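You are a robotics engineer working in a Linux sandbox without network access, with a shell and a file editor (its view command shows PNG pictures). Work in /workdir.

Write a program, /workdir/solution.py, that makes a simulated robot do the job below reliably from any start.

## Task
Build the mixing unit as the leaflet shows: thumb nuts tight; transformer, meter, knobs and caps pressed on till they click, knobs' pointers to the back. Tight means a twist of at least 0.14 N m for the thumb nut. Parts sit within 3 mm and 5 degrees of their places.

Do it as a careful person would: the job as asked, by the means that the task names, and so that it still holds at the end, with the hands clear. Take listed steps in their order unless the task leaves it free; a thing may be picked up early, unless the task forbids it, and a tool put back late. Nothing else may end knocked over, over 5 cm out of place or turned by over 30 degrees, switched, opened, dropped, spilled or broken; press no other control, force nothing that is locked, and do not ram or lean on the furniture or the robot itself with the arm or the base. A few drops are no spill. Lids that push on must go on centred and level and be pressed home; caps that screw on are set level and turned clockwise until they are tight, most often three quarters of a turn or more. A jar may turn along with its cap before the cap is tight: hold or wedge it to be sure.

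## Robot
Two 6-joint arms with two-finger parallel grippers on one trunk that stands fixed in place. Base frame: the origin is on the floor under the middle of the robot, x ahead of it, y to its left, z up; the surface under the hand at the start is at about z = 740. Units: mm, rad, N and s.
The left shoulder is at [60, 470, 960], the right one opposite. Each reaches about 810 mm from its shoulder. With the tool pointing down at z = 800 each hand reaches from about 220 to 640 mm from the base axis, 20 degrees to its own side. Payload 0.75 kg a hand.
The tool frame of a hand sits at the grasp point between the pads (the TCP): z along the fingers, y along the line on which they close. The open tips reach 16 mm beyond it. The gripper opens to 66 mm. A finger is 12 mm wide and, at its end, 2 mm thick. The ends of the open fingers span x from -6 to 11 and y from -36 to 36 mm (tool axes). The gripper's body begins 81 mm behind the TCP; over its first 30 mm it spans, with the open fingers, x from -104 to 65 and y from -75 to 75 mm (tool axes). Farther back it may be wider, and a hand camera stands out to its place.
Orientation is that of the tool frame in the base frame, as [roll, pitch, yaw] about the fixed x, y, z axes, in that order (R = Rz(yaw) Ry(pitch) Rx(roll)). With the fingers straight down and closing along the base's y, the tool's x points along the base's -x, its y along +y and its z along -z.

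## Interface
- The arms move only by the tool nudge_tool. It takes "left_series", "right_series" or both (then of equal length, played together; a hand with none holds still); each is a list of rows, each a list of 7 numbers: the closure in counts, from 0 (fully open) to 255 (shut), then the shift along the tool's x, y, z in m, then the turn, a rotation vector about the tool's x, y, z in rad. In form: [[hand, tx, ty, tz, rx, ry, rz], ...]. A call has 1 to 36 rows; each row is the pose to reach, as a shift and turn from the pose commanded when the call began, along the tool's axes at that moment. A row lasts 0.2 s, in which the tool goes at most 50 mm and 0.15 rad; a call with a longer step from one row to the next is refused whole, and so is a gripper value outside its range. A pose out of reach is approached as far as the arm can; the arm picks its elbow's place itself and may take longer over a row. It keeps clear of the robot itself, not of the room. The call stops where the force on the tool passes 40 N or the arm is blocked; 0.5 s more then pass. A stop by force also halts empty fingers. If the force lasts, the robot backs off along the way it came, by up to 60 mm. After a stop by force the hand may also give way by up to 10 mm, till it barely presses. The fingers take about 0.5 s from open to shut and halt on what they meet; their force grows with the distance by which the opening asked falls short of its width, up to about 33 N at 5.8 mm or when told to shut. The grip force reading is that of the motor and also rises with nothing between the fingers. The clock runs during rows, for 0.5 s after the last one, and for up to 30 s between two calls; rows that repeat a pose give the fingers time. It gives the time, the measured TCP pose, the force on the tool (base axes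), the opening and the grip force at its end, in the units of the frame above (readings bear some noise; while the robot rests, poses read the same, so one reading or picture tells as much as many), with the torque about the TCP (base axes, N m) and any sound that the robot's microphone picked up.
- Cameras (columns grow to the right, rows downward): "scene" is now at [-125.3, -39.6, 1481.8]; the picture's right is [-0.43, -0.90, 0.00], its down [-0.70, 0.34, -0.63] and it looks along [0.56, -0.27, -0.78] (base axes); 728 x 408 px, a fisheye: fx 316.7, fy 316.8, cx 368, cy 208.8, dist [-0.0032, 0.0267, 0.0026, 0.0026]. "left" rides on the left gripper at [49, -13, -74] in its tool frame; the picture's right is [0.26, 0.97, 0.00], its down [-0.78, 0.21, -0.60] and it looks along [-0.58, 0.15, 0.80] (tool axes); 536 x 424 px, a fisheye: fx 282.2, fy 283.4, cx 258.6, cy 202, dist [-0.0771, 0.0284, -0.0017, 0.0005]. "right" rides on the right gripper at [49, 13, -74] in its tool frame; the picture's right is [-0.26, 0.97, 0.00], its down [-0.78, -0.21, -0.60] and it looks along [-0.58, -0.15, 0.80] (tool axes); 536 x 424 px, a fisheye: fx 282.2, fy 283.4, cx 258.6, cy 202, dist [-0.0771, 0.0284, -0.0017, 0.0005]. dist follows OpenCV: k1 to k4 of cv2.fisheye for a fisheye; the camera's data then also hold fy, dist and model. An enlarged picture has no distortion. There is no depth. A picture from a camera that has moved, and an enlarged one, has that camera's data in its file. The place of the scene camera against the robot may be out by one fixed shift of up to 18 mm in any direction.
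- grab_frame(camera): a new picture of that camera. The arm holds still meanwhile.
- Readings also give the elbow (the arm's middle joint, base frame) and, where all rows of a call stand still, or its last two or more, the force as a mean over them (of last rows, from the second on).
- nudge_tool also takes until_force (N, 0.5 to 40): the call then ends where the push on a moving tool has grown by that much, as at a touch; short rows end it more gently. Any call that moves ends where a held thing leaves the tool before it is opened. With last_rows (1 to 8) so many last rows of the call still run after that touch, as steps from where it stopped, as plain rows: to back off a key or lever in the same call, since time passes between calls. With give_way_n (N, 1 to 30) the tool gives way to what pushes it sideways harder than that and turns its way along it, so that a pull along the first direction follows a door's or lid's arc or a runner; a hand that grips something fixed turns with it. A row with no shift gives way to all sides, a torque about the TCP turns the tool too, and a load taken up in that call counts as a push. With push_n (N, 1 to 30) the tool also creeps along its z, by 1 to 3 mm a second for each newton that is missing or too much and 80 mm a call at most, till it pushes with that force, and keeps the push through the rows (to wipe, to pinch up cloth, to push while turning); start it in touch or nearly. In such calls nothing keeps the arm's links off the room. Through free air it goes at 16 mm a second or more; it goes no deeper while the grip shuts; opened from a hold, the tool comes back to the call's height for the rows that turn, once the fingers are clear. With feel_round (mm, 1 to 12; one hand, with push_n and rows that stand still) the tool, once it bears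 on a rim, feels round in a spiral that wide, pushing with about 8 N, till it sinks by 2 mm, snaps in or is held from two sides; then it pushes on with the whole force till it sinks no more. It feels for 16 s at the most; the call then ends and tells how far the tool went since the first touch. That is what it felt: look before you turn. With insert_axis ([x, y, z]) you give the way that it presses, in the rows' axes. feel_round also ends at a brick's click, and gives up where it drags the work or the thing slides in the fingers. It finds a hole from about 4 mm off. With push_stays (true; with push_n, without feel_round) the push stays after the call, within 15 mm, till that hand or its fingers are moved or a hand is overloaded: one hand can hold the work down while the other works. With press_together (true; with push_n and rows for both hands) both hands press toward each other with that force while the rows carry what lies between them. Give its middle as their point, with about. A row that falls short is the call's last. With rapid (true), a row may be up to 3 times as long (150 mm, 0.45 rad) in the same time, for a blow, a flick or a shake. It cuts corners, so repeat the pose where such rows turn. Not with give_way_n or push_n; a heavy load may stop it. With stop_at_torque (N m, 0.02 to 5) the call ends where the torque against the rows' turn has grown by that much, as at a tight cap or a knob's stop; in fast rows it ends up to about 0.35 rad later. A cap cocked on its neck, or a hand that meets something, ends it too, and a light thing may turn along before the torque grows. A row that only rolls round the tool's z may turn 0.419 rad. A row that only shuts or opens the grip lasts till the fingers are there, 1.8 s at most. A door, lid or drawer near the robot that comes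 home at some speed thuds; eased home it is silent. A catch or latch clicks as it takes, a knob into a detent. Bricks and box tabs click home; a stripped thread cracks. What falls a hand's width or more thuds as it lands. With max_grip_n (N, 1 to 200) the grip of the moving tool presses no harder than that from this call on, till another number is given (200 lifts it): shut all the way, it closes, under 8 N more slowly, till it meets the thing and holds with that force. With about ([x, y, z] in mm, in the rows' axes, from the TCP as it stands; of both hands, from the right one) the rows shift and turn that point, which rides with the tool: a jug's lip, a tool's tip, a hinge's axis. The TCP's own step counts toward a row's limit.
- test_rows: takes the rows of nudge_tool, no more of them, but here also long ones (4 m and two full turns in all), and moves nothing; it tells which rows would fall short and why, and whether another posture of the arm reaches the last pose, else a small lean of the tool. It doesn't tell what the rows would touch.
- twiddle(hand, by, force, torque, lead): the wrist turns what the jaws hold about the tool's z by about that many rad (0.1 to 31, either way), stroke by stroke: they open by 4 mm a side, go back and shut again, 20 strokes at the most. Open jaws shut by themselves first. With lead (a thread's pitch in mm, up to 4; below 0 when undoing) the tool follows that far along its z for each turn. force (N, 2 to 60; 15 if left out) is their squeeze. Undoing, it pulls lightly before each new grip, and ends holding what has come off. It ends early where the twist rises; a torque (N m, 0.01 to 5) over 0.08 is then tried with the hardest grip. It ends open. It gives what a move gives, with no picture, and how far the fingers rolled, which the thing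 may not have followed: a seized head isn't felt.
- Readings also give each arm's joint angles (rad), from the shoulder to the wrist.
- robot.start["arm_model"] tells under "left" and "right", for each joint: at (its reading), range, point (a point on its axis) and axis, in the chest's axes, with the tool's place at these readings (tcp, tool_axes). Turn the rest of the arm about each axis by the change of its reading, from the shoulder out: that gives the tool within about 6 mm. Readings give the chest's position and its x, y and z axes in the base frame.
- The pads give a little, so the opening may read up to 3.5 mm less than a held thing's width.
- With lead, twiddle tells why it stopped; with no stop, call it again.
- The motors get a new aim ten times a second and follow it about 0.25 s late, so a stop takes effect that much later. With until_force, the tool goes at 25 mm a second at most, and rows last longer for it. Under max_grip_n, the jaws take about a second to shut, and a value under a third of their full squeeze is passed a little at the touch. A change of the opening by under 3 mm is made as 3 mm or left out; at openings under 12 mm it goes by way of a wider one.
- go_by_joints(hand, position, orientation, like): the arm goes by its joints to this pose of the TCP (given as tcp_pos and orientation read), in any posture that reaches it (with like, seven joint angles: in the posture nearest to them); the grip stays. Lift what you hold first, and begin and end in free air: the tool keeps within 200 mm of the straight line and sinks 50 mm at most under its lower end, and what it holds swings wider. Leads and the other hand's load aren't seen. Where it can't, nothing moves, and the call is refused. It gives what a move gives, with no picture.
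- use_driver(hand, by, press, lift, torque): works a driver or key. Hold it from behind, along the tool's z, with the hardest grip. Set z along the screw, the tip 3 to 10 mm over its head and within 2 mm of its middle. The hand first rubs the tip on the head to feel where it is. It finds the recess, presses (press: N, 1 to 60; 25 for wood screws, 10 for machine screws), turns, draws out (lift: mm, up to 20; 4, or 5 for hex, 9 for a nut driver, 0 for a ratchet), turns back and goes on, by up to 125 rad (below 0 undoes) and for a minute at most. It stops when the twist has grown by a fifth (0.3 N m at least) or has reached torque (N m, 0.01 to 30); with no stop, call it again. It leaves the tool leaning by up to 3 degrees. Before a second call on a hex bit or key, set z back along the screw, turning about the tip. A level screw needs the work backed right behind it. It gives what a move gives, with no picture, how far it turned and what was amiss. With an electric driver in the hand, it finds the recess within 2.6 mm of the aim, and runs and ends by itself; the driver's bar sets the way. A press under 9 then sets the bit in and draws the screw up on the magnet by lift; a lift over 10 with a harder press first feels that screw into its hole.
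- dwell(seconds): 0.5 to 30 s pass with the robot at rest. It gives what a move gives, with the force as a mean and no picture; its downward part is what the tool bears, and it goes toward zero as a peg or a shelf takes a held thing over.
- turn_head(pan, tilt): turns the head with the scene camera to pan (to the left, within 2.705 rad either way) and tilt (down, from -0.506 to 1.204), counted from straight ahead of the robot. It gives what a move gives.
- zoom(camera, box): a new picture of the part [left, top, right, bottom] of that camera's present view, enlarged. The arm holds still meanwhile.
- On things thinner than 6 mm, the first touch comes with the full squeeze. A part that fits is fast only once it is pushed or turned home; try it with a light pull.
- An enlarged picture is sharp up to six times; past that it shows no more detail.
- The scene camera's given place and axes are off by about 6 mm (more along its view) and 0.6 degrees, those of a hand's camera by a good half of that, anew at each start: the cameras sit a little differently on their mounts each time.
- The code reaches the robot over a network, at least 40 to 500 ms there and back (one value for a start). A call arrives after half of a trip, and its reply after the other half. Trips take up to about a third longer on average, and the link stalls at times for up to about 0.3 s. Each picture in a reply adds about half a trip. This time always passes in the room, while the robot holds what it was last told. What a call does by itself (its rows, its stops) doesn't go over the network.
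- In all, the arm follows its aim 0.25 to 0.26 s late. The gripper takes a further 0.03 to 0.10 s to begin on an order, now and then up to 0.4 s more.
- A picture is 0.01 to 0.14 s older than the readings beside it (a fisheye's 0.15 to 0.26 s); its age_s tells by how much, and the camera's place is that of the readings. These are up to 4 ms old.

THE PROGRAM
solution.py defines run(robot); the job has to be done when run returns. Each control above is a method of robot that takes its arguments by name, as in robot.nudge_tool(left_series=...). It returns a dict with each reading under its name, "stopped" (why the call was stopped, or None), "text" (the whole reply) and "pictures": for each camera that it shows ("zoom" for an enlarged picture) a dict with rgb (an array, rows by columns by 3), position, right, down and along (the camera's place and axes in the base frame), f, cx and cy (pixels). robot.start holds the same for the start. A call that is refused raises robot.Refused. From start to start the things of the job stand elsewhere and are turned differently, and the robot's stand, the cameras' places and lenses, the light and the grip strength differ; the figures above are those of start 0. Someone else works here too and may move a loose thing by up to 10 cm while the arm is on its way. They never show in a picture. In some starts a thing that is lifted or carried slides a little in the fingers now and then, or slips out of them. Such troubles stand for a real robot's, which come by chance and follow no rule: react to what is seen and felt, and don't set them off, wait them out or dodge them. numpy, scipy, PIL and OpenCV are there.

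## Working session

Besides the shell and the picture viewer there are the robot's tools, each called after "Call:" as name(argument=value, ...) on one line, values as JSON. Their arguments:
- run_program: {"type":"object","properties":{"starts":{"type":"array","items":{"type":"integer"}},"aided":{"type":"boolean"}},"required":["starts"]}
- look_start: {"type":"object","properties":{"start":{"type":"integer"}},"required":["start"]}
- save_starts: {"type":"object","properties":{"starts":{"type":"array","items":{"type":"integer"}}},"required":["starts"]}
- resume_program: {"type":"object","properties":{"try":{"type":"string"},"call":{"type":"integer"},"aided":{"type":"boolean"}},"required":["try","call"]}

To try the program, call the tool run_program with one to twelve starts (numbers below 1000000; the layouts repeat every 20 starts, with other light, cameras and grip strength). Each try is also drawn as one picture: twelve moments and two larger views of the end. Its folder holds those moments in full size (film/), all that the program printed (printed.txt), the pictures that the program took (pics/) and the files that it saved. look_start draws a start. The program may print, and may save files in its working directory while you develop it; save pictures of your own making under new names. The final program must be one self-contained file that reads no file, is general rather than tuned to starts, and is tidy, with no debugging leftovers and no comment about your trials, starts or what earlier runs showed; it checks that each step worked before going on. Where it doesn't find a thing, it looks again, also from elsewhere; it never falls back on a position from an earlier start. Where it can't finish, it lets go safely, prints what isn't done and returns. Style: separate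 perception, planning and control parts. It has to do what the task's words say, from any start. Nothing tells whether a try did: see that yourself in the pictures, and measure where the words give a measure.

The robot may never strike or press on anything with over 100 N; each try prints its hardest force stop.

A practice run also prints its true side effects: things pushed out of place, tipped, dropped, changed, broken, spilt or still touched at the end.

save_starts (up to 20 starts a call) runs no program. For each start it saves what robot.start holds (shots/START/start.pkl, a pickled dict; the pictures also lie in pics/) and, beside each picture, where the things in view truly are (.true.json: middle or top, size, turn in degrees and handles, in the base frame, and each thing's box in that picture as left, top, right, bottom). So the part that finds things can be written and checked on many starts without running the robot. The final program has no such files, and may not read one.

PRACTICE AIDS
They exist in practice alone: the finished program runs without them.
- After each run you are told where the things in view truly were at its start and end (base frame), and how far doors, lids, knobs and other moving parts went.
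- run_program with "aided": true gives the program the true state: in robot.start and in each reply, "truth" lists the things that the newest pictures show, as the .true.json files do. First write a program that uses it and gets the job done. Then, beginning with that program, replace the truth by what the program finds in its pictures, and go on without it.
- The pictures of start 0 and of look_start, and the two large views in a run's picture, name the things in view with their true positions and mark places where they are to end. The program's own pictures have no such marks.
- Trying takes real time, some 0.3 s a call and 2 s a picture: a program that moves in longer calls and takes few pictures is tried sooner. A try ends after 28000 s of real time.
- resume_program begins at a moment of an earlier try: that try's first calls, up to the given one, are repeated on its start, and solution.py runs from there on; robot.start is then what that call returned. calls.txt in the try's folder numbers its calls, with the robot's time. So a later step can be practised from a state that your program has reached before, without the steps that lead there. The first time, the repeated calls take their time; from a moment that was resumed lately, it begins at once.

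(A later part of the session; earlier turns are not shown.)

```bash
cd /workdir && cat src/l_grips.py src/m_bench.py
```

```text
# =====================================================================================
# Planning: how to hold a thing, where to put it down, and from where to look at it
# =====================================================================================

HOVER, FINGER_GAP = 38.0, 9.0
UPRIGHT_LEANS = np.array([0, 12, -12, 24, -24, 34]) * DEG
TURNING_LEANS = np.outer([1, -1], [0, 12, 24, 34, 42, 49, 56, 64, 75, 90, 110, 130, 150, 180]).ravel()[1:-1] * DEG
Plan = namedtuple("Plan", "cost hand grip goal")


class Grip:
    """The pose G of the tool in the frame of the thing that it holds, the pose in which it comes to it, and the width."""

    def __init__(self, point, yaw, lean, width, cost=0.0, depth=0.0):
        R = tool_axes(yaw, lean, yaw)
        self.G = self.coming = pose(R, point + R[:, 2] * depth - R @ PAD)
        self.yaw, self.width, self.cost = yaw, width, cost
        self.opening = None

    def variants(self, up):
        """The grip itself and, where its fingers would close aslant, one that comes more level and rights the thing."""
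        yield self
        line = self.G[:3, 1]
        if 4 * DEG < abs(np.arcsin(line @ up)) < 30 * DEG:
            other = copy.copy(self)
            turn = unit(np.cross(up, line)) * np.clip(np.arcsin(line @ up), -13 * DEG, 13 * DEG)
            other.coming, other.cost = turned(self.G, rot(turn), apply(self.G, PAD)), self.cost + 0.4
            yield other


def board_grips(name):
    """Grips on flat bodies nearly level with the board's middle, across which it can't swing."""
    point, width = ((*MASTER_AT, 5.5), 15.7) if name == "right" else ((-14, CHANNELS["red"], 6.5), 11.7)
    for lean in np.arange(-32, 37, 4) * DEG:
        for yaw in (0, np.pi):
            yield Grip(point + EZ * 4 * abs(lean), yaw, lean, width)


def panel_grips():
    """Grips on the right handle's front leg, rolled so that the leg leans flat against the finger that bears it."""
    for lean in np.array([0, 10, -10, 20]) * DEG:
        grip = Grip(np.array([-32, -117, 8]), 0.0, lean, 8.0)
        grip.G = grip.coming = turned(grip.G, rx(TAPER), apply(grip.G, PAD))
        yield grip


def part_grips(part, leans):
    """Grips on the sides of a part, leaning about the line on which the fingers close."""
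    kind = part.kind
    spins = heading(part.T[2, :3]) + np.arange(0, 360, 20) * DEG if kind.is_round else np.arange(4) * np.pi / 2
    deepest = min(4.0, kind.middle[2] - 5)
    for spin in spins:
        crosswise = kind.period > 0 and abs(np.cos(spin)) < 0.45
        width = kind.size[0 if crosswise else 1]
        for lean in leans:
            for less in (0, 2.2, 4.4):
                cost = 0.06 * less ** 2 + 0.25 * crosswise
                yield from Grip(kind.middle, spin, lean, width, cost, deepest - less).variants(part.T[2, :3])


def as_held(grip, T):
    """Where a thing that lay at T in the tool's frame lies once the fingers have squared it and drawn it between them."""
    point = apply(grip.G, PAD)
    T = turned(T, turn_onto(T[:3, :3] @ grip.G[:3, 1], EY), apply(T, point))
    return shifted(T, -EY * apply(T, point)[1])


def way_up(T):
    """The direction nearest to straight up in which the open fingers leave what is between them."""
    return unit(EZ - T[2, 1] * T[:3, 1])


def awkwardness(arm, poses):
    """A cost for each pose of the tool: it grows with the lean, the stretch of the arm and the turn of the wrist."""
    wrists = poses[:, :3, 3] - poses[:, :3, 2] * HAND + EZ * HOVER - arm.shoulder
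    stretch = np.linalg.norm(wrists, axis=1)
    lean = np.arccos(np.clip(-poses[:, 2, 2], -1, 1))
    turn = wrap(np.arctan2(-poses[:, 0, 1], poses[:, 1, 1]) - np.arctan2(wrists[:, 1], wrists[:, 0]))
    cost = 0.2 * lean + (lean / 0.8) ** 2 + 0.03 * turn ** 2 + (np.maximum(stretch - 550, 0) / 60) ** 2
    return np.where((stretch < WRIST_REACH) & (lean < 1.0), cost, np.inf)


def can_reach_in(arm, T, opening, obstacles):
    """Whether the open hand can come down to a pose."""
    poses = [shifted(T, way_up(T) * height) for height in (0, 12, HOVER)]
    return (all(joint_room(arm, P) > 0 for P in poses)
            and all(finger_room(P, opening, obstacles, 3) > 2.2 and arm_room(arm, P, obstacles, 13) > 12 for P in poses))


def clear_above(T, opening, obstacles):
    """The pose over a grip at which the fingers are well clear of everything."""
    poses = [shifted(T, way_up(T) * height) for height in np.arange(HOVER, 90, 8)]
    return next((P for P in poses if finger_room(P, opening, obstacles) > 13), poses[-1])


def carries(arm, start, grips, goals, around_start, around_goal):
    """The grips and goals with which the arm can take a thing from its start and leave it, the best first.

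    goals gives, for a grip, the poses at which the thing may be left and their costs.
    """
    options = []
    for grip in grips:
        taking = grip.cost + awkwardness(arm, (start @ grip.coming)[None])[0]
        if np.isfinite(taking):
            poses, costs = goals(grip)
            costs = costs + taking + awkwardness(arm, poses @ grip.G)
            options += [(costs[i], grip, poses[i]) for i in np.argsort(costs)[:60] if np.isfinite(costs[i])]
    for cost, grip, goal in sorted(options, key=lambda option: option[0]):
        if grip.opening is None:
            grip.opening = next((grip.width + spare for spare in (13, 8)
                                 if can_reach_in(arm, start @ grip.coming, grip.width + spare, around_start)), 0)
        if grip.opening and can_reach_in(arm, goal @ grip.G, grip.width + FINGER_GAP, around_goal):
            yield Plan(cost, arm.name, grip, goal)


def seat_goals(seat, period):
    """A seat in each of the turns that are as good."""
    poses = np.array([seat @ pose(rz(spin)) for spin in np.arange(0, 6.28, period or 20 * DEG)])
    return lambda grip: (poses, np.zeros(len(poses)))


def footprint(fixture, T):
    """Points that cover the underside of the case, the board or the panel."""
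    a, b = np.array(fixture.size) / 2
    return apply(T, grid(np.linspace(-a, a, 19), np.linspace(-b, b, 27), [5]))


def free_spots(arm, mat, things, near):
    """Clear places on the mat in easy reach of an arm, with a cost that grows as they are cramped or far from a point."""
    points = apply(mat, grid(np.arange(-145, 150, 10), np.arange(-410, 420, 10), [0]))
    reach = np.linalg.norm((points - arm.shoulder)[:, :2], axis=1)
    points = points[(reach > 280) & (reach < 572)]
    room = np.min([shape.distance(apply(inv(T), points + EZ * 6)) for shape, T in things], 0)
    costs = np.maximum(55 - room, 0) / 40 + np.linalg.norm(points - near, axis=1) / 250
    spots = []
    for i in np.argsort(costs):
        if len(spots) < 7 and room[i] > 26 and all(norm(points[i] - other) > 35 for other, _ in spots):
            spots.append((points[i], costs[i]))
    return spots


def stands(T):
    return T[2, 2] > 0.9


def resting_goals(kind, spots):
    """A part on free spots: upright, so near to it that it tips up, or else lying."""
    def goals(grip):
        poses, costs = [], []
        for tilt, cost in ((0, 0), (14, 0.2), (-14, 0.2), (90, 4), (-90, 4)):
            R = rz(grip.yaw) @ ry(tilt * DEG) @ rz(-grip.yaw)
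            T = pose(R, -R @ kind.middle * (1, 1, 0) - EZ * (kind.skin @ R.T)[:, 2].min())
            for spot, cramp in spots:
                poses.append(pose(p=spot) @ YAWS @ T)
                costs.append(np.full(len(YAWS), cost + cramp))
        return np.concatenate(poses), np.concatenate(costs)
    return goals


YAWS = np.array([pose(rz(yaw)) for yaw in np.arange(0, 360, 24) * DEG])


def plan_view(arm, mount, point, obstacles, side=None, distance=138.0, slant=32 * DEG, through=(14, 0, 16)):
    """A free pose from which the hand's camera sees a point at about this slant, from a given side or from any."""
    poses = np.array([view_pose(mount, point, distance, tool_axes(yaw, lean * DEG, yaw + aside * DEG), through)
                      for yaw in np.arange(0, 360, 20) * DEG for lean in (0, 12, 24, 36) for aside in (0, 60, -60, 180)])
    to_eye = unit(poses[:, :3, :3] @ mount[:3, 3] + poses[:, :3, 3] - point)
    if side is None:
        off = np.arccos(to_eye[:, 2]) - slant
    else:
        off = np.arccos(np.clip(to_eye @ (unit(side * (1, 1, 0)) * np.sin(slant) + EZ * np.cos(slant)), -1, 1))
    costs = 0.5 * awkwardness(arm, poses) + 6 * off ** 2
    return next((poses[i] for i in np.argsort(costs)
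                 if np.isfinite(costs[i]) and is_free(arm, poses[i], 50, obstacles, 15)), None)


# =====================================================================================
# The bench: the robot's hands and head, and what is known about the things on the table
# =====================================================================================


class Trouble(Exception):
    """A step did not go as planned; it may be tried again."""


class Bench:
    def __init__(self, robot):
        self.robot = robot
        self.head = Camera(robot, "scene")
        self.left, self.right = Hand(self, "left"), Hand(self, "right")
        self.hands = (self.left, self.right)
        self.mat = None
        self.case = Fixture("case", copy.deepcopy(CASE), (179.4, 259.2), CASE_RIM, 0.0)
        self.board = Fixture("board", BOARD, (150, 210), BOARD_THICKNESS, 1.0)
        self.panel = Fixture("panel", PANEL, (180, 260), PANEL_THICKNESS, 2.0)
        self.fixtures = [self.case, self.board, self.panel]
        self.parts = []
        self.doubts = []
        self.lost_at = None

    def things(self, *without):
        """The shapes and poses of all that lies on the table."""
        return [(thing.shape, thing.T) for thing in self.fixtures + self.parts
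                if thing not in without and not self.is_held(thing)]

    def is_held(self, thing):
        return any(thing is hand.held for hand in self.hands)

    def obstacles(self, *without):
        return [(ROOM, self.mat), (STAND, np.eye(4))] + self.things(*without)

    def set_up(self):
        for hand in (self.right, self.left):
            hand.draw_back()
        self.note_parts(self.map_table())
        self.lost_at = apply(self.mat, (-110, -420, 0))
        for hand in self.hands:
            hand.calibrate()

    def head_pictures(self, wide):
        pictures = [self.head.enlarged(wide, apply(self.mat, (-20, y, 0)), 400) for y in (-350, -100, 150, 400)]
        for picture in pictures:
            picture.blockers = arm_blockers(self.left.arm) + arm_blockers(self.right.arm)
        return pictures

    def map_table(self):
        """Finds the mat and the three large things on it, and levels the head's camera by them."""
        for head in (None, (-0.3, 0.9), (-0.6, 0.8), (0.1, 0.8)):
            if head:
                self.robot.turn_head(pan=head[0], tilt=head[1])
            wide = self.head.wide()
            mat = find_mat(wide)
            if mat.score < 0.7:
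                continue
            self.mat = mat.T
            tiles = self.head_pictures(wide)
            resting = [(MAT_SIZE, fit_edges(MAT, mat.T, tiles, [12, 12, 12, 0.012, 0.012, 0.03], (12, 8, 5, 3)).T)]
            change = levelling(resting, wide.camera[:3, 3])
            self.head.correct(change, [wide, *tiles])
            mat = change @ resting[0][1]
            fits = {f: find_fixture(f, wide, tiles, mat, [5, 5, 2, 0.005, 0.005, 0.03]) for f in self.fixtures}
            log('map', [fit and round(fit.score, 2) for fit in fits.values()])
            if any(fit is None or fit.score < 0.55 for fit in fits.values()):
                continue
            change = levelling([(MAT_SIZE, mat)] + [(f.size, fit.T) for f, fit in fits.items()], wide.camera[:3, 3])
            self.head.correct(change, [wide, *tiles])
            self.mat = laid_flat(change @ mat)
            for fixture, fit in fits.items():
                T = laid_flat(change @ fit.T)
                fixture.T = fit_edges(fixture.shape, T, nearest_first(tiles, T[:3, 3]), FLAT, (4, 3)).T
            return tiles
        raise Trouble("the mat, the case, the board or the panel is not to be seen")

    def note_parts(self, pictures):
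        """Adds the small parts in these pictures that are not yet known, and the spots that it can't make out."""
        fixtures = self.things(*self.parts)
        for picture in pictures:
            picture.blockers += [(shape, T, 1.0) for shape, T in fixtures]
        for picture in pictures:
            for point in spots_in(picture, self.mat):
                if (nearest_first(pictures, point)[0] is picture and distance_to(fixtures, point[None] - EZ * 6) > 6
                        and distance_to(self.things(), point[None]) > 4):
                    part = recognise(picture, point, self.mat)
                    if part and part.score > 0.65 and distance_to(self.things(), part.centre[None]) > 4:
                        self.parts.append(part)
                    else:
                        self.doubts.append(point)
        log('parts', [(p.name, p.centre.round().tolist(), round(p.tilt / DEG)) for p in self.parts], 'doubts', len(self.doubts))

    def view_for(self, point, *how):
        """The hand that is best placed to look at a point, and its pose for that."""
        for hand in sorted(self.hands, key=lambda hand: norm(point - hand.arm.shoulder) + 120 * hand.parked):
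            T = plan_view(hand.arm, hand.camera.mount, point, self.obstacles(), *how)
            if T is not None:
                return hand, T
        return None, None

    def view(self, point, expected, side=None):
        """The part near a point as it looks from close by, or None."""
        hand, T = self.view_for(point, side, 138.0, (32 if side is None else 45) * DEG)
        if not hand:
            return None
        hand.travel(T)
        if hand.arm.opening < 45:
            hand.arm.open_to(50)
        picture = hand.close_up(point, 85)
        part = recognise(picture, point, self.mat, expected)
        if part and (part.score < 0.8 or norm(part.centre - point) > 6):
            part = max(part, recognise(picture, part.centre, self.mat, expected) or part, key=lambda p: p.merit)
        log('    view', hand.name, part and (part.name, round(part.score, 2), part.centre.round(1), round(part.tilt / DEG), round(part.end_margin), round(part.spin_margin)))
        snap(picture, [(part.shape, part.T)] if part else [], 'view')
        return part if part and part.score > 0.55 else None

    def inspect(self, point, expected=None):
        """Puts what a close look shows at a place instead of what was known of it."""
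        part = self.view(point, expected)
        for side in (1, -1):
            if part and abs(part.T[2, 2]) < 0.6 and part.end_margin < 15:
                other = self.view(part.centre, part.kind, side * part.T[:3, 2] * np.sign(part.T[0, 2]))
                part = other if other and other.end_margin > part.end_margin else part
        places = [point, part.centre] if part else [point]
        self.parts = [p for p in self.parts if all(norm((p.centre - place)[:2]) > 11 for place in places)]
        self.doubts = [d for d in self.doubts if all(norm((d - place)[:2]) > 14 for place in places)]
        if part:
            part.inspected = True
            self.parts.append(part)
        return part

    def scan(self, point):
        hand, T = self.view_for(point, None, 240.0, 20 * DEG, (36, 0, 16))
        if hand:
            hand.travel(T)
            self.note_parts([hand.close_up(point, 240)])

    def look_from_head(self):
        """Finds the large things anew, and any parts that are not yet known."""
        for hand in self.hands:
            if not isinstance(hand.held, Fixture):
                hand.park()
        wide = self.head.wide()
        tiles = self.head_pictures(wide)
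        for fixture in self.fixtures:
            if not self.is_held(fixture):
                fit = refind_fixture(fixture, wide, tiles, self.mat)
                log('   refound', fixture.name, round(fit.score, 2), difference(fit.T, fixture.T) * SC)
                fixture.T = laid_flat(fit.T) if fit.score > 0.6 else fixture.T
        self.note_parts(tiles)

    def recover(self):
        """After a trouble: the hands back off, the table is looked over, and what they hold is put down."""
        for hand in self.hands:
            hand.back_off()
        self.look_from_head()
        for hand in self.hands:
            if hand.held:
                hand.put_aside()

    def looks(self):
        """Ever more thorough looks for parts, with a pause after each."""
        places = apply(self.mat, grid([-115, 55], np.arange(-420, 440, 170), [0]))
        places = sorted(places, key=lambda place: norm(place - self.lost_at))
        for place in [self.lost_at, *places[:3], None, *places[3:]]:
            yield self.look_from_head() if place is None else self.scan(place)
            while self.doubts:
                yield self.inspect(self.doubts.pop(0))
        for part in list(self.parts):
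            yield self.inspect(part.centre)

    def lacks(self, seats):
        return any(sum(map(seat.takes, self.parts)) < sum(other.name == seat.name for other in seats) for seat in seats)

    def search(self, seats):
        """Looks about till there is a part for each of the seats."""
        if self.lacks(seats):
            any(not self.lacks(seats) for _ in self.looks())

    def find(self, seat):
        """A part for a seat, freshly seen from close by."""
        for _ in range(4):
            self.search([seat])
            part = min(filter(seat.takes, self.parts), key=lambda p: norm(p.centre - self.right.arm.shoulder), default=None)
            if part is None:
                break
            self.lost_at = part.centre
            part = part if part.inspected else self.inspect(part.centre, part.kind)
            if part and seat.takes(part):
                return part
        raise Trouble(f"no {seat.name} is to be seen")
```

```bash
cd /workdir && cat src/n_hand.py
```

```text
# =====================================================================================
# Control: what a hand does with its arm and its camera
# =====================================================================================

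SEARCH = [(0, 0), (0, 0), (0.9, 0), (-0.9, 0), (0, 0.9), (0, -0.9), (0, 0), (1.1, 1.1), (-1.1, -1.1), (1.1, -1.1),
          (-1.1, 1.1)]
CARRY_HEIGHT = 76.0
PRESSES = (8, 15, 22, 29, 35)
TIGHT, TWIST_STEP = 0.24, 0.05


class Hand:
    def __init__(self, bench, name):
        self.bench, self.name = bench, name
        self.arm = Arm(bench.robot, name)
        self.camera = HandCamera(bench.robot, self.arm)
        self.parked = False
        self.held = self.hold = self.grip = None

    # ----- free air -----

    def park_pose(self):
        return drawn_in(self.arm, (-60 if self.name == "left" else -100) * DEG, 185, 1000)

    def draw_back(self):
        """Clears the head's view before anything is known: first straight back from the walls, then in."""
        self.arm.send([shifted(self.arm.aim, (-120, 15 * self.arm.linkage.sense, 0))])
        self.arm.swing(self.arm.linkage.inverse(self.park_pose()))
        self.parked = True

    def park(self):
        if not self.parked:
            self._go(self.park_pose())
            self.parked = True

    def travel(self, goal):
        """Goes through free air to a pose, with the other arm out of the way."""
        for other in self.bench.hands:
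            if other is not self:
                other.park()
        self.parked = False
        self._go(goal)

    def _go(self, goal):
        """Swings by the joints where there is room for that, and glides where it is tight."""
        arm, obstacles = self.arm, self.bench.obstacles()
        here = arm.tool
        start, end = roomier(arm, here, obstacles), roomier(arm, goal, obstacles)
        if start is not here:
            self.glide(start)
        stops = route(arm, end, obstacles, [apply(self.hold, self.held.shape.rows[::8, :3])] if self.held else [])
        if stops is None:
            raise Trouble("there is no free way for the arm")
        for T in stops:
            if not arm.swing(arm.calibration.joints_for(T)):
                raise Trouble("the arm was stopped on its way")
        if end is not goal:
            self.glide(goal)

    def glide(self, T):
        if not self.arm.glide(T):
            raise Trouble("the hand was stopped on its way")

    def rise(self):
        self.glide(clear_above(self.arm.tool, self.arm.opening, self.bench.obstacles()))

    def calibrate(self):
        """Learns where the camera sits, and where the hand truly is, from looks at the large things."""
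        arm, camera = self.arm, self.camera
        views = calibration_views(arm, camera.mount, self.bench.fixtures, self.bench.obstacles(), 10)
        self.travel(views[0][1])
        fingers = []
        for opening in (46, 30, 14):
            arm.open_to(opening)
            fingers.append(camera.finger_view())
        log('mount', camera.find_mount(fingers), difference(camera.mount, camera.given_mount) * SC)
        arm.open_to(0)
        sightings = []
        for fixture, T in views:
            self.travel(T)
            wide = camera.wide()
            sure = len(sightings) >= 3
            fit = locate(fixture.shape, fixture.T, [wide], [8, 8, 8, 0.05, 0.05, 0.05],
                         20 if sure else 45, (0,) if sure else (-0.05, 0, 0.05), wide.camera[:3, 3])
            if fit.score > 0.5:
                sightings.append((arm.joints, fixture.T @ inv(fit.T) @ wide.camera))
                misfits = arm.calibration.learn(sightings, camera.mount)
        log('misfits', misfits, 'hand', arm.calibration.errors[18:] * SC)

    # ----- looks -----

    def sight(self, fixture, wide=None):
        """The pose of the case, the board or the panel as the hand sees it from where it is."""
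        wide = wide or self.camera.wide()
        for reach, rolls in ((12, (0,)), (50, (0, 0.06, -0.06))):
            fit = locate(fixture.shape, fixture.T, [wide], [6, 6, 2, 0.012, 0.012, 0.04], reach, rolls)
            log('    sight', fixture.name, round(fit.score, 2), fit.count, difference(fit.T, fixture.T) * SC)
            snap(wide, [(fixture.shape, fit.T)], 'sight')
            if fit.score > 0.63 and fit.count > 60:
                fixture.T = laid_flat(fit.T)
                return fit.T
        raise Trouble(f"the {fixture.name} is not where it was")

    def close_up(self, point, width):
        return self.camera.enlarged(self.camera.wide(), point, width)

    def follow_up(self, thing):
        """Where a thing lies just now, as seen from over it."""
        if isinstance(thing, Fixture):
            return self.sight(thing)
        picture = self.close_up(thing.centre, 70)
        fit = track(thing.kind, thing.T, picture, [4, 4, 0.8, 0.02, 0.02, 0.2], 7)
        log('    track', round(fit.score, 2), difference(fit.T, thing.T) * SC)
        snap(picture, [(thing.shape, fit.T)], 'track')
        if fit.score < 0.55:
            raise Trouble(f"the {thing.name} is not where it was")
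        thing.T = nearest_turn(thing.kind, fit.T, thing.T)
        return thing.T

    def check_hold(self, also=None):
        """Measures how the held thing lies in the hand; gives a wide picture and a close one that also shows a point."""
        if self.arm.opening < self.grip.width - 4.5:
            raise Trouble(f"the {self.held.name} has slipped out of the fingers")
        wide, tool = self.camera.wide(), self.arm.tool
        if isinstance(self.held, Fixture):
            close = wide
            picture = wide.in_frame(tool)
            fit = locate(self.held.shape, self.hold, [picture], [3, 1, 3, 0.05, 0.05, 0.05], 16, pivot=PAD)
        else:
            middle = apply(tool @ self.hold, self.held.kind.middle)
            close = self.camera.enlarged(wide, *((middle, 62) if also is None else (0.6 * middle + 0.4 * also, 85)))
            picture = close.in_frame(tool)
            fit = track(self.held.kind, self.hold, picture, [2, 0.5, 0.8, 0.02, 0.04, 0.1], 4)
            fit.T = nearest_turn(self.held.kind, fit.T, self.hold)
        log('    hold', round(fit.score, 2), difference(fit.T @ inv(self.hold) @ pose(p=PAD), pose(p=PAD)) * SC, self.arm.opening)
        snap(picture, [(self.held.shape, fit.T)], 'hold')
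        if fit.score < 0.45:
            raise Trouble(f"the {self.held.name} is not in the hand as it should be")
        self.hold = fit.T
        for picture in (wide, close):
            picture.blockers = picture.blockers + [(self.held.shape, tool @ self.hold, 1.5)]
        return wide, close

    # ----- taking and leaving -----

    def take(self, thing, grip):
        """Comes down on a thing, shuts the fingers on it and lifts it."""
        arm = self.arm
        thing.inspected = False
        T = thing.T @ grip.coming
        self.travel(clear_above(T, grip.opening, self.bench.obstacles()))
        arm.open_to(grip.opening)
        planned = thing.T
        seen = self.follow_up(thing)
        T = shifted(turned(T, rz(rotvec(seen @ inv(planned))[2]), apply(T, PAD)), apply(seen @ grip.coming, PAD) - apply(T, PAD))
        if gap(seen, planned)[1] > 0.3 or arm_room(arm, T, self.bench.obstacles()) < 7:
            raise Trouble(f"the {thing.name} does not lie as it seemed to")
        self.glide(shifted(T, way_up(T) * 14))
        self.glide(shifted(T, way_up(T) * 1.0))
        arm.settle(T, within=1.3, tries=2)
        log('    at grip', difference(arm.tool @ pose(p=PAD), T @ pose(p=PAD)) * SC)
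        if norm(apply(arm.tool, PAD) - apply(T, PAD)) > 4.5 or not -4 < arm.shut() - grip.width < 2.5:
            log('    shut', arm.opening, grip.width)
            arm.open_to(grip.opening)
            self.rise()
            raise Trouble(f"the fingers did not close on the {thing.name} as they should")
        self.held, self.grip = thing, grip
        self.hold = as_held(grip, inv(arm.tool) @ seen)
        if isinstance(thing, Fixture):
            arm.load = (self.hold[:3, 3], -thing.weight * EZ)
        self.glide(shifted(T, EZ * HOVER))
        self.check_hold()

    def let_go(self):
        """Opens the fingers and rises from what they held."""
        arm = self.arm
        self.held.T = arm.tool @ self.hold
        self.held, arm.load = None, NO_LOAD
        arm.open_to(arm.opening + FINGER_GAP)
        self.rise()

    def put_down(self, goal):
        T = goal @ inv(self.hold)
        (self.glide if isinstance(self.held, Fixture) else self.travel)(shifted(T, EZ * HOVER))
        self.glide(shifted(T, EZ * 5))
        self.arm.dip(self.arm.tool[2, 3] - T[2, 3] + 1.5)
        log('    put', difference(self.arm.tool @ self.hold, goal) * SC)
        self.let_go()

    def back_off(self):
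        """Rises clear of the work; with the board or the panel it returns to over where that lay."""
        arm = self.arm
        if self.held and arm.opening < self.grip.width - 4.5:
            if self.held in self.bench.parts:
                self.bench.parts.remove(self.held)
            self.held, arm.load = None, NO_LOAD
        if isinstance(self.held, Fixture):
            self.carry_to(self.held.T)
        elif not self.parked and arm.tool[2, 3] < MAT_TOP + 125:
            self.glide(shifted(arm.tool, EZ * (MAT_TOP + 125 - arm.tool[2, 3])))

    def carry_to(self, goal):
        """Levels the board or the panel, and carries it over all that stands on the mat to over a pose."""
        for _ in range(4):
            hold = self.hold
            self.glide(laid_flat(self.arm.tool @ hold, MAT_TOP + CARRY_HEIGHT) @ inv(hold))
            self.check_hold()
            if gap(hold, self.hold)[1] < 0.03:
                break
        self.glide(laid_flat(goal, MAT_TOP + CARRY_HEIGHT) @ inv(self.hold))

    def put_aside(self):
        bench, thing = self.bench, self.held
        if isinstance(thing, Fixture):
            places = (shifted(thing.T, d) for d in sorted(grid(*[np.arange(-60, 61, 15)] * 2, [0]), key=norm))
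            goal = next((T for T in places if distance_to(bench.things(), footprint(thing, T)) > 6), thing.T)
            self.carry_to(goal)
        else:
            spots = free_spots(bench.right.arm, bench.mat, bench.things(), thing.centre)
            poses, costs = resting_goals(thing.kind, spots)(self.grip)
            costs = costs + awkwardness(self.arm, poses @ inv(self.hold))
            goal = next((poses[i] for i in np.argsort(costs) if can_reach_in(
                self.arm, poses[i] @ inv(self.hold), self.grip.width + FINGER_GAP, bench.obstacles())), thing.T)
        self.put_down(goal)

    # ----- fitting -----

    def height_over(self, seat):
        return (self.arm.tool @ self.hold)[2, 3] - seat[2, 3]

    def dip_into(self, seat, entry, depth, lever, clearance=3.5):
        """Sets the held thing right over a seat, which it meets entry mm higher up, and lowers it by depth from there."""
        arm = self.arm
        ready = arm.before_dip(shifted(seat @ inv(self.hold), EZ * entry), clearance)
        if gap(ready, arm.tool)[0] > 4:
            self.glide(ready)
        arm.settle(ready, self.hold[:3, 3], lever, within=0.35)
        arm.dip(self.height_over(seat) - entry + depth)

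    def enter_fixture(self, place, entry, clearance, aside):
        """Lowers the board or the panel into its place in the case, which shows best when it is so far aside."""
        arm, case = self.arm, self.bench.case
        for offset in SEARCH:
            self.glide(shifted(case.T @ place @ inv(self.hold), aside + EZ * entry))
            seat = self.sight(case, self.check_hold()[0]) @ place
            self.dip_into(shifted(seat, (*offset, 0)), entry, 4.5, 110.0, clearance)
            self.check_hold()
            log('   dip', offset, difference(arm.tool @ self.hold, seat) * SC, arm.reading('contact_force'))
            if self.height_over(seat) < entry - 2.3:
                arm.sink(self.height_over(seat) + 2)
                self.check_hold()
                log('   sunk', difference(arm.tool @ self.hold, seat) * SC)
                if apply(arm.tool @ self.hold, self.held.corners)[:, 2].max() - seat[2, 3] < 0.6 * entry:
                    return
            self.glide(shifted(arm.tool, EZ * (entry + 15 - self.height_over(seat))))
            self.check_hold()
        raise Trouble(f"the {self.held.name} does not go in")

    def enter_part(self, seat, place):
        """Sets the held part on its seat, in the turn that the place has."""
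        case = self.bench.case
        shape = seat.shape_on(case.shape)

        def beside():
            T = case.T @ place @ inv(self.hold)
            return shifted(T, EZ * (seat.entry + 12) - unit(T[:3, 0] * (1, 1, 0)) * (seat.kind.size.max() / 2 + 12))

        def aim():
            self.glide(beside())
            point = apply(case.T @ place, EZ * seat.entry)
            wide, close = self.check_hold(point)
            T = self.sight(case, wide)
            fit = fit_edges(shape, T, [close], [0.7, 0.7, 0.15, 1e-4, 1e-4, 1e-4], (9, 6, 4, 3), point)
            log('    seat', round(fit.score, 2), fit.count, difference(fit.T, T)[:3], fit.sigma[:3])
            snap(close, [(shape, fit.T), (self.held.shape, self.arm.tool @ self.hold)], 'seat')
            return (fit.T if fit.score > 0.5 else T) @ place

        self.travel(shifted(beside(), EZ * 25))
        for offset in SEARCH:
            if offset == (0, 0):
                T = aim()
            self.dip_into(shifted(T, (*offset, 0)), seat.entry, seat.depth + 2, 12.0)
            sunk = seat.entry - self.height_over(T)
            log('   dip', offset, 'sunk', round(sunk, 2), difference(self.arm.tool @ self.hold, T) * SC, self.arm.reading('contact_force'))
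            if sunk > seat.depth:
                return T
            self.arm.dip(-sunk - 3.5)
        raise Trouble(f"the {self.held.name} does not go in")

    def press(self, T):
        """Presses down to a pose of the tool, harder each time; gives whether something clicked."""
        clicks = self.arm.clicks
        for force in PRESSES:
            free = self.arm.press(T, force)
            log('   press', force, difference(self.arm.tool, T) * SC, self.arm.reading('contact_force'), self.arm.clicks - clicks)
            if self.arm.clicks > clicks or not free:
                break
        return self.arm.clicks > clicks

    def look_at_mounted(self, part, seat):
        """Finds a part that has been set on its seat; gives its pose against that seat."""
        case = self.bench.case
        wide = self.camera.wide()
        T = self.sight(case, wide) @ seat.place
        close = self.camera.enlarged(wide, apply(T, part.kind.middle), 62)
        close.blockers = close.blockers + [(case.shape, T @ inv(seat.place), -0.3)]
        fits = [track(part.kind, T @ pose(p=EZ * height), close, [0.7, 0.7, 3, 0.015, 0.015, 0.1], 1.5)
                for height in np.linspace(0, seat.entry, 3)]
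        fit = max(fits, key=lambda fit: fit.score)
        part.T = nearest_turn(part.kind, fit.T, T)
        log('   mounted', part.name, [round(f.score, 2) for f in fits], difference(part.T, T) * SC, [(t['name'], t['centre'], t['foot_top_z'], t['yaw'], t['tilt']) for t in RB.lasttruth if norm(np.array(t['centre']) - part.centre) < 18])
        snap(close, [(part.shape, fit.T)], 'mounted')
        return inv(T) @ part.T if fit.score > 0.55 else None

    def screw_down(self, nut, level):
        """Turns the nut between the open fingers down its stud, stroke by stroke, till it is tight."""
        arm, around, home = self.arm, self.bench.obstacles(), nut.centre

        def round_nut():
            return Grip(nut.centre - EZ * 4, heading(-arm.tool[:, 0]), 0.0, 0.0).G

        for _ in range(14):
            arm.spin(round_nut(), nut.centre, free_turn(arm, round_nut(), nut.centre, -1, around))
            fit = track(NUT, nut.T, self.close_up(nut.centre, 70), [3, 3, 1, 0.005, 0.005, 0.1], 4)
            if fit.score < 0.55:
                raise Trouble("the thumb nut is no longer between the fingers")
            nut.T = fit.T
            arm.settle(round_nut(), within=1.0, tries=2)
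            if abs(arm.shut() - NUT.size[0]) > 4:
                raise Trouble("the fingers did not close on the thumb nut")
            is_low = nut.T[2, 3] < level + 1.4
            turn = free_turn(arm, arm.tool, nut.centre, 1, around)
            back = np.clip(home - nut.centre, (-3, -3, 0), (3, 3, 0)) - EZ * 1.5
            free = arm.spin(arm.tool, nut.centre, turn, 0.16 if is_low else 0.38, back, stop_at_torque=0.12)
            log('   stroke', round(fit.score, 2), nut.centre - home, round(nut.T[2, 3] - level, 2), round(turn, 1), free, arm.reading('torque'), arm.opening)
            is_tight = not free and self.tighten(free_turn(arm, arm.tool, nut.centre, 1, around))
            arm.open_to(NUT.size[0] + 10)
            if is_tight:
                return
            if not free:
                arm.swing(arm.calibration.joints_for(round_nut()))
        raise Trouble("the thumb nut does not get tight")

    def tighten(self, room):
        """Twists on in small steps; gives whether the nut has withstood the full twist twice in a row."""
        torques = [0.0]
        while min(torques[-2:]) < TIGHT and len(torques) * TWIST_STEP < min(room + 0.2, 0.6):
            torques.append(self.arm.twist(TWIST_STEP))
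        log('   tighten', torques)
        return min(torques[-2:]) >= TIGHT

    def shove(self, case, distance):
        """Slides the case along its length, with the open fingers inside its front wall or against it."""
        lean, touch = (25 * DEG, (-94.0, 0, 22)) if distance > 0 else (0.0, (-79.4, 0, 28))
        way = case.T[:3, 0] * np.sign(distance)
        T = case.T @ Grip(np.array(touch), 0.0, lean, 0.0).G
        self.travel(shifted(T, EZ * 70 - way * 12))
        self.arm.open_to(FULL_OPENING)
        T = self.sight(case) @ Grip(np.array(touch), 0.0, lean, 0.0).G
        self.glide(shifted(T, -way * 12))
        self.arm.glide(shifted(T, way * abs(distance)), 7.0, free=False)
        log('shoved', difference(self.arm.tool, shifted(T, way * abs(distance))) * SC, self.arm.reading('contact_force'))
        case.T = shifted(case.T, way * (way @ (self.arm.tool - T)[:3, 3]))
        self.glide(shifted(self.arm.tool, -way * 10))
        self.glide(shifted(self.arm.tool, EZ * 70))
        self.sight(case)
```

```bash
cd /workdir && cat src/p_job.py; cat dev/e16.py dev/e15.py dev/e12.py dev/e11.py dev/e10.py; ls src runs | tail -60
```

```text
# =====================================================================================
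# The job, step by step
# =====================================================================================

BOARD_PLACE, PANEL_PLACE = pose(p=(0, 0, BOARD_LEVEL)), pose(p=(0, 0, PANEL_LEVEL))
UPRIGHT_REACH = 578.0
TRIES = 5


class Job:
    def __init__(self, bench):
        self.bench, self.case, self.hand = bench, bench.case, bench.right
        self.home = self.case.T
        self.troubled = False
        self.mounted = {}
        self.clicked = set()

    def attempt(self, step, *args):
        """Tries a step a few times; gives whether it got done."""
        for _ in range(TRIES):
            try:
                if self.troubled:
                    self.bench.recover()
                    self.troubled = False
                step(*args)
                return True
            except (Trouble, self.bench.robot.Refused) as trouble:
                print(f"Trouble: {trouble}.")
                log('TROUBLE', trouble)
                self.troubled = True
        return False

    def draw_case_near(self):
        """Pulls the case so far forward that the upright right hand reaches all of its studs."""
        for _ in range(3):
            studs = np.c_[STUDS, np.zeros(4)]
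            needed = next((d for d in range(0, 125, 3) if np.linalg.norm(
                (apply(self.case.T, studs - EX * d) - self.hand.arm.shoulder)[:, :2], axis=1).max() < UPRIGHT_REACH), 125)
            log('case needs', needed)
            if needed < 7:
                return
            self.hand.shove(self.case, -needed)

    def plan_move(self, hand, fixture, grips, start, goal):
        around = self.bench.obstacles(fixture)
        return next(carries(hand.arm, start, grips, seat_goals(goal, 2 * np.pi),
                            around + [(fixture.shape, start)], around + [(fixture.shape, goal)]), None)

    def plan_board(self, start):
        return self.plan_move(self.hand, self.bench.board, board_grips("right"), start, self.case.T @ BOARD_PLACE)

    def bring_board_near(self):
        """Has the left hand set the board down where the right hand reaches it best."""
        bench, board = self.bench, self.bench.board
        options = []
        for shift in grid([0, -15, -30, -45], [-30, -45, -60, -85], [0]):
            T = shifted(board.T, bench.mat[:3, :3] @ shift)
            if distance_to(bench.things(board), footprint(board, T)) > 8:
                first, second = self.plan_move(bench.left, board, board_grips("left"), board.T, T), self.plan_board(T)
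                if first and second:
                    options.append((0.5 * first.cost + second.cost, first))
        if not options:
            raise Trouble("the board is out of reach")
        plan = min(options, key=lambda option: option[0])[1]
        log('near', plan.goal[:2, 3] - board.T[:2, 3], angle_between(plan.grip.G[:3, 2], -EZ) / DEG)
        bench.left.take(board, plan.grip)
        bench.left.put_down(plan.goal)

    def lower_into_case(self, fixture, plan, place, entry, clearance, aside):
        hand = self.hand
        log('grip', plan.cost, angle_between(plan.grip.G[:3, 2], -EZ) / DEG)
        hand.take(fixture, plan.grip)
        hand.carry_to(shifted(plan.goal, aside))
        hand.sight(self.case, hand.check_hold()[0])
        hand.enter_fixture(place, entry, clearance, aside)
        hand.let_go()
        self.bench.fixtures.remove(fixture)
        self.case.shape.add(fixture.shape, place[:3, 3])
        self.case.shape.drop_covered_edges()

    def seat_board(self):
        board = self.bench.board
        if not self.plan_board(board.T):
            self.bring_board_near()
        plan = self.plan_board(board.T)
        if not plan:
            raise Trouble("the board is out of reach")
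        self.lower_into_case(board, plan, BOARD_PLACE, PEG_TOP - BOARD_LEVEL, 3.5, EZ * 18)

    def seat_panel(self):
        panel = self.bench.panel
        plan = self.plan_move(self.hand, panel, panel_grips(), panel.T, self.case.T @ PANEL_PLACE)
        if not plan:
            raise Trouble("the panel is out of reach")
        self.lower_into_case(panel, plan, PANEL_PLACE, STUD_TOP - PANEL_LEVEL, 7.0, np.array([15, 90, 16]))

    def plan_fit(self, part, seat, leans):
        if part.tilt > 50 * DEG:
            return None
        goals = seat_goals(self.case.T @ seat.place, part.kind.period)
        grips = part_grips(part, leans)
        return next(carries(self.hand.arm, part.T, grips, goals, self.bench.obstacles(), self.bench.obstacles(part)), None)

    def relays(self, part, T):
        """The ways for either hand to take a part that lies at T and leave it on a free spot, the best first."""
        bench, moved = self.bench, Part(part.kind, part.colour, T)
        spots = free_spots(self.hand.arm, bench.mat, bench.things(part), moved.centre)
        around = bench.obstacles(part)
        return heapq.merge(*(carries(hand.arm, T, part_grips(moved, TURNING_LEANS), resting_goals(part.kind, spots),
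                                     around + [(part.shape, T)], around) for hand in bench.hands),
                           key=lambda plan: plan.cost)

    def plan_relay(self, part):
        """A move that leaves a part upright, or else one after which it can be set upright."""
        tried = []
        for plan in islice(self.relays(part, part.T), 300):
            if stands(plan.goal):
                return plan
            if len(tried) < 12 and all(gap(plan.goal, other.goal)[1] > 0.6 for other in tried[-4:]):
                tried.append(plan)
                if any(stands(after.goal) for after in islice(self.relays(part, plan.goal), 1)):
                    return plan
        if not tried:
            raise Trouble(f"the {part.name} is out of reach")
        return tried[np.random.randint(len(tried))]

    def make_ready(self, seat):
        """Has a part laid anew till the right hand can take it for its seat; gives the part and the plan for that."""
        for moves in range(6):
            part = self.bench.find(seat)
            plan = self.plan_fit(part, seat, UPRIGHT_LEANS[:None if moves else 3])
            if plan:
                return part, plan
            plan = self.plan_relay(part)
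            log('relay', part.name, plan.hand, round(plan.cost, 2), [round(angle_between((T @ plan.grip.G)[:3, 2], -EZ) / DEG) for T in (part.T, plan.goal)], plan.goal[:3, 3], plan.goal[2, 2])
            hand = getattr(self.bench, plan.hand)
            hand.take(part, plan.grip)
            hand.put_down(plan.goal)
        raise Trouble(f"the {seat.name} does not come to stand within reach")

    def set_on(self, seat):
        """Fetches a part, sets it on its seat and presses it."""
        hand = self.hand
        part, plan = self.make_ready(seat)
        log('fit', part.name, round(plan.cost, 2), round(angle_between(plan.grip.G[:3, 2], -EZ) / DEG))
        hand.take(part, plan.grip)
        clicks = hand.arm.clicks
        T = hand.enter_part(seat, inv(self.case.T) @ plan.goal)
        if part.kind is NUT:
            hand.arm.sink(hand.height_over(T) - 3)
        else:
            hand.arm.sink(hand.height_over(T))
            log('   sunk', difference(hand.arm.tool @ hand.hold, T) * SC)
            if hand.arm.clicks > clicks or hand.press(shifted(hand.arm.tool, -EZ * hand.height_over(T))):
                self.clicked.add(seat)
        self.mounted[seat] = part
        hand.let_go()

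    def fit_part(self, seat):
        hand = self.hand
        if seat not in self.mounted:
            self.set_on(seat)
        part = self.mounted[seat]
        offset = hand.look_at_mounted(part, seat)
        if part.kind is NUT:
            T = Grip(part.centre - EZ * 4, heading(-hand.arm.tool[:, 0]), 0.0, 0.0).G
            hand.glide(shifted(T, EZ * 14))
            hand.glide(T)
            hand.screw_down(part, part.T[2, 3] - offset[2, 3])
            hand.rise()
            hand.look_at_mounted(part, seat)
        self.bench.parts.remove(part)
        self.case.shape.add(part.shape, seat.place[:3, 3])
TRIES = 2
def run(robot):
    robot = wrapped(robot); j = resumed(robot, 'panel'); j.troubled = False; b = j.bench; j.mounted = {}; j.clicked = set()
    try:
        b.right.back_off()
        for k, seat in enumerate([KNOB_SEATS[0], KNOB_SEATS[2], CAP_SEATS[0], NUT_SEATS[0]]):
            assert j.attempt(j.fit_part, seat); checkpoint(f's{k}', j)
    except Exception:
        log(traceback.format_exc())
def tr(*names): return [(t['name'], t['centre'], t['foot_top_z'], t['yaw'], t['tilt']) for t in RB.lasttruth if any(n in t['name'] for n in names) and t['centre'][2] > 785]
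def run(robot):
    robot = wrapped(robot); j = resumed(robot, 'tight'); b = j.bench; hand = b.right; arm = hand.arm; T = j.T
    def st(tag):
        hand.camera.wide()
        log(tag, 'lag', (arm.joints - arm.linkage.inverse(arm.aim))[3:] * 1e3, 'q6', round(arm.joints[5], 3), 'tq', arm.reading('torque'), arm.opening, [t[3] for t in tr('nut', 'panel')])
    try:
        arm.aim = arm.linkage.forward(arm.joints - arm.lag(arm.joints, 0)); arm.send([arm.aim]); st('0')
        for d in [0.03] * 14 + [-0.03] * 12:
            arm.send([arm.aim @ pose(rz(d))] * 3); st(d)
    except Exception:
        log(traceback.format_exc())
def resumed(robot, name):
    """Loads the checkpoint whose arm readings match robot.start."""
    import glob
    for f in sorted(glob.glob(f'/workdir/runs/*_start{os.getcwd().split("start")[-1]}/{name}.ck'), reverse=True):
        return restore(f)
def run(robot):
    robot = wrapped(robot); b = resumed(robot, 'setup')
    j = Job(b); j.seat_board(); checkpoint('board', b)
def run(robot):
    robot = wrapped(robot); b = Bench(robot)
    b.set_up(); b.right.park()
    checkpoint('setup', b)
    hand = b.right; arm = hand.arm
    place = pose(p=(0, 0, BOARD_LEVEL))
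    _, grip, goal = plan_carry(arm, b.board.T, board_grips(), seat_goals(b.case.T @ place, 2 * np.pi), b.obstacles(), b.obstacles(b.board) + [(BOARD, b.case.T @ place)])
    log('grip', grip.width, grip.yaw / DEG, angle_between(grip.G[:3, 2], -EZ) / DEG)
    hand.take(b.board, grip)
    checkpoint('lifted', b)
    hand.glide(shifted(arm.tool, EZ * 35))
    hand.glide(shifted(b.case.T @ place @ inv(hand.hold), EZ * 58))
    hand.sight(b.case, hand.check_hold())
    seat = hand.enter(place, 6, 3, EZ * 18, 110)
    arm.sink(hand.height_over(seat) + 1, 4); log('sunk', difference(arm.tool @ hand.hold, seat) * SC)
    hand.let_go(); c = hand.sight(b.case); d = hand.sight(b.board); log('board in case', difference(inv(c) @ d, place) * SC)
    hand.park()
    checkpoint('board', b)
def run(robot):
    robot = wrapped(robot); b = restore('/workdir/runs/011_start106/setup.ck'); arm = b.right; L = arm.linkage
    C = b.fixtures['case']; rec = []
    def byj(q):
        aim = L.forward(q)
        arm._take(robot.go_by_joints(hand='right', position=aim[:3, 3].tolist(), orientation=Rotation.from_matrix(aim[:3, :3]).as_euler('xyz').tolist(), like=np.insert(q, 2, 0.).tolist()), aim)
    def byn(q, n=1, hold=0):
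        a = L.inverse(arm.aim); arm.send([L.forward(a + (q - a) * (k + 1) / n) for k in range(n)] + [L.forward(q)] * hold)
    def note(tag):
        rec.append((tag, L.inverse(arm.aim), arm.joints, arm.reply['t'], np.array(arm.reading('joint angles')), arm.reading('contact_force')))
    T = C @ pose(tool_axes(0), (22, 44, 110)); b.travel(arm, T); note('go')
    S = np.array([1, 1, 1, 1, 1, 1.])
    for name, go in (('J', byj), ('N', byn), ('H', lambda q: byn(q, 1, 2))):
        for s in (1, -1):
            a = L.inverse(arm.aim) + s * S * np.array([.012, .04, .03, .02, .02, .02]); go(a); note(name + 'big')
            for k in range(10):
                a = a + s * S * .0015; go(a); note(name + 'small')
    rng = np.random.default_rng(0); a0 = L.inverse(arm.aim)
    for k in range(12):
        s = rng.choice([-1, 1], 6); n = (1, 3, 8)[k % 3]
        byj(a0 - s * np.array([.012, .03, .025, .02, .02, .02])); note('Jback')
        byn(a0 + s * np.array([.012, .03, .025, .02, .02, .02]), n); note('rows%d' % n)
    dump('rec.pkl', rec)
runs:
002_start1
003_start1
004_start1
005_start1
006_start1
007_start1
007_start21
008_start1
009_start0
009_start11
009_start26
010_start31
010_start46
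011_start100
011_start101
011_start103
011_start106
011_start116
011_start119
012_start106
013_start106
014_start101
014_start103
014_start106
014_start115
015_start115
016_start106
017_start106
018_start106
019_start106
020_start106
021_start106
022_start106
023_start106
024_start106
025_start106
026_start106
027_start106
028_start106
029_start106
030_start106

src:
a_geometry.py
b_shape.py
c_things.py
d_vision.py
f_kinematics.py
g_cameras.py
h_control.py
i_survey.py
j_parts.py
k_planning.py
l_grips.py
m_bench.py
n_hand.py
p_job.py
```

```bash
cd /workdir && ls runs/030_start106/ov/ | tr '\n' ' '; grep -E "seat|dip|mounted|sight|hold" runs/030_start106/out.txt | cut -c1-200 | head -70
```

```text
0485_view.jpg 0490_track.jpg 0497_hold.jpg 0503_hold.jpg 0503_seat.jpg 0503_sight.jpg 0513_hold.jpg 0513_seat.jpg 0513_sight.jpg 0524_sight.jpg 0525_mounted.jpg 0530_view.jpg 0535_track.jpg 0542_hold.jpg 0548_hold.jpg 0548_seat.jpg 0548_sight.jpg 0560_hold.jpg 0560_seat.jpg 0560_sight.jpg 0599_hold.jpg 0599_seat.jpg 0599_sight.jpg 0621_sight.jpg 0622_mounted.jpg 0627_view.jpg 0631_track.jpg 0637_hold.jpg 0642_hold.jpg 0642_seat.jpg 0642_sight.jpg 0649_sight.jpg 0650_mounted.jpg 0656_view.jpg 0661_track.jpg 0668_hold.jpg 0673_hold.jpg 0673_seat.jpg 0673_sight.jpg 0683_sight.jpg 0684_mounted.jpg 0862_sight.jpg 0863_mounted.jpg [497 40s]     hold 0.9 [ 2.08  0.   -1.15 -5.94  2.09 -7.16] 26.9
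[503 45s]     hold 0.78 [-0.04 -0.16  0.21  2.   -1.09  1.3 ] 26.9
[503 45s]     sight case 0.8 404 [ 0.44 -0.24 -0.37 -2.62 -1.39  0.67]
[503 45s]     seat 0.86 43 [ 0.13 -0.38  0.02] [0.05 0.09 0.15]
[509 51s]    dip (0, 0) sunk 0.85 [ 0.11 -0.18  9.95 -1.85  2.75  7.21] [-1.6, 0.5, -0.8]
[513 55s]     hold 0.78 [ 0.01  0.02 -0.04  1.52 -1.14  0.8 ] 26.9
[513 55s]     sight case 0.81 404 [ 0.49  0.18 -0.24 -2.81 -3.11  0.14]
[513 55s]     seat 0.86 43 [ 0.15 -0.36  0.02] [0.05 0.09 0.15]
[517 59s]    dip (0, 0) sunk 2.79 [-1.1  -0.33  8.01  3.22 11.    0.29] [0.2, -0.2, 0.0]
[524 72s]     sight case 0.8 438 [-0.6   0.23  0.    4.02 -0.24 -0.41]
[525 72s]    mounted master knob [0.88, 0.88, 0.87] [-0.62 -0.5  -0.05 -4.87 -0.28  1.43] [('master knob', [429.0, -463.0, 804.0], [796.0, 813.0], -87.0, 0)]
[542 88s]     hold 0.92 [  1.88   0.11  -0.05 -16.96 -10.66  50.58] 18.6
[548 93s]     hold 0.92 [-0.09 -0.06  0.21 -0.36 -5.94 -3.8 ] 18.6
[548 93s]     sight case 0.84 476 [ 0.31 -0.11  0.16 -2.4  -0.06  5.51]
[548 93s]     seat 0.7 43 [ 0.19 -0.72  0.  ] [0.1  0.09 0.15]
[555 101s]    dip (0, 0) sunk -0.01 [ 0.24 -0.32 10.81 -3.8  -7.52  0.53] [-0.4, 0.1, 3.5]
[560 105s]     hold 0.92 [ 0.    0.02 -0.01  0.23 -0.6  -3.36] 18.6
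[560 106s]     sight case 0.85 477 [-0.11 -0.12  0.01 -2.54 -0.27 -0.1 ]
[560 106s]     seat 0.7 43 [ 0.21 -0.77  0.01] [0.1  0.09 0.15]
[567 112s]    dip (0, 0) sunk -0.06 [-0.08 -0.18 10.86 -2.29  1.55  2.87] [-2.8, -0.8, 3.5]
[574 118s]    dip (0.9, 0) sunk -0.05 [ 1.05 -0.75 10.85 -5.14 -1.06 -3.05] [-4.1, -1.0, 3.8]
[580 122s]    dip (-0.9, 0) sunk 1.97 [-1.97 -0.84  8.83 -6.59 15.67  5.6 ] [-0.9, -0.3, 0.3]
[587 126s]    dip (0, 0.9) sunk -0.05 [ 0.39  0.81 10.85  1.06  2.97  0.83] [-2.0, 0.1, 0.5]
[594 131s]    dip (0, -0.9) sunk -0.08 [ -0.14  -1.51  10.88 -12.84   7.52  -5.14] [-0.5, -0.4, 3.7]
[599 135s]     hold 0.91 [ 0.03 -0.02 -0.09  3.51  1.64  1.97] 18.6
[599 135s]     sight case 0.86 472 [-0.04  0.21  0.   -2.08 -0.37  0.57]
[599 135s]     seat 0.7 43 [ 0.17 -0.85  0.01] [0.1  0.09 0.15]
[602 138s]    dip (0, 0) sunk -0.12 [ 0.85  0.59 10.92 -0.46 -0.23  3.37] [0.9, 0.7, 3.0]
[609 143s]    dip (1.1, 1.1) sunk -0.06 [ 1.22  0.92 10.86  0.93 -5.81 -9.6 ] [-2.4, -1.3, 2.5]
[615 150s]    dip (-1.1, -1.1) sunk 2.49 [ -2.5   -1.36   8.31 -11.61  11.96   4.16] [-0.4, -0.1, -0.3]
[621 157s]     sight case 0.83 633 [-0.41 -0.58 -0.   -1.52  1.93  0.2 ]
[622 158s]    mounted yellow gain knob [0.96, 0.96, 0.29] [-0.93 -0.78 -0.07  1.57 -2.03  7.34] [('gain knob', [487.0, -343.0, 804.0], [796.0, 813.0], -87.0, 0)]
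[637 166s]     hold 0.91 [-1.28  0.07 -0.26 -6.75 -6.47 -1.37] 14.0
[642 170s]     hold 0.9 [-0.25 -0.08  0.16 11.56 -3.66  4.  ] 14.0
[642 170s]     sight case 0.8 920 [ 1.01  0.16  0.14 -1.1  -4.21 -3.43]
[642 170s]     seat 0.7 84 [-0.6  -0.85 -0.  ] [0.09 0.05 0.15]
[644 172s]    dip (0, 0) sunk 3.83 [-1.2  -0.66  5.97 -2.82  7.86 -1.4 ] [-0.1, 0.0, 0.1]
[649 180s]     sight case 0.77 916 [-0.74 -0.54  0.08 -1.09 -0.95 -0.13]
[650 180s]    mounted red fader cap [0.89, 0.9, 0.68] [ -0.56  -0.87  -0.29 -15.97   0.12   1.62] [('fader cap', [417.0, -311.0, 803.0], [796.0, 811.0], -87.0, 0)]
[668 191s]     hold 0.96 [ 0.57 -0.01  0.06 -9.46  3.28 -0.13] 19.6
[673 194s]     hold 0.86 [ 0.08  0.04 -0.02 -5.61  7.15 -0.12] 19.6
[673 195s]     sight case 0.95 189 [  0.12   1.11  -0.    -0.47 -12.47   4.53]
[673 195s]     seat 0.82 38 [ 0.07 -0.36  0.02] [0.11 0.05 0.15]
[679 199s]    dip (0, 0) sunk 2.35 [-0.8  -0.32  7.15  1.89 11.09  3.47] [-3.1, -1.6, -0.7]
[683 204s]     sight case 0.82 486 [-0.31  0.1   0.04 14.89 -4.24  6.43]
[684 205s]    mounted thumb nut [0.82, 0.82, 0.83] [  0.24  -0.21   3.41 -13.3    4.21   0.01] [('thumb nut', [539.0, -267.0, 806.0], [799.0, 812.0], -86.0, 0)]
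[862 551s]     sight case 0.81 737 [ 1.38  1.91  0.77 -1.36 -5.41  5.08]
[863 552s]    mounted thumb nut [0.93, 0.93, 0.93] [-0.71  0.3  -0.81  2.11  3.5   0.01] [('thumb nut', [539.0, -263.0, 801.0], [794.0, 807.0], -99.0, 0)]
```

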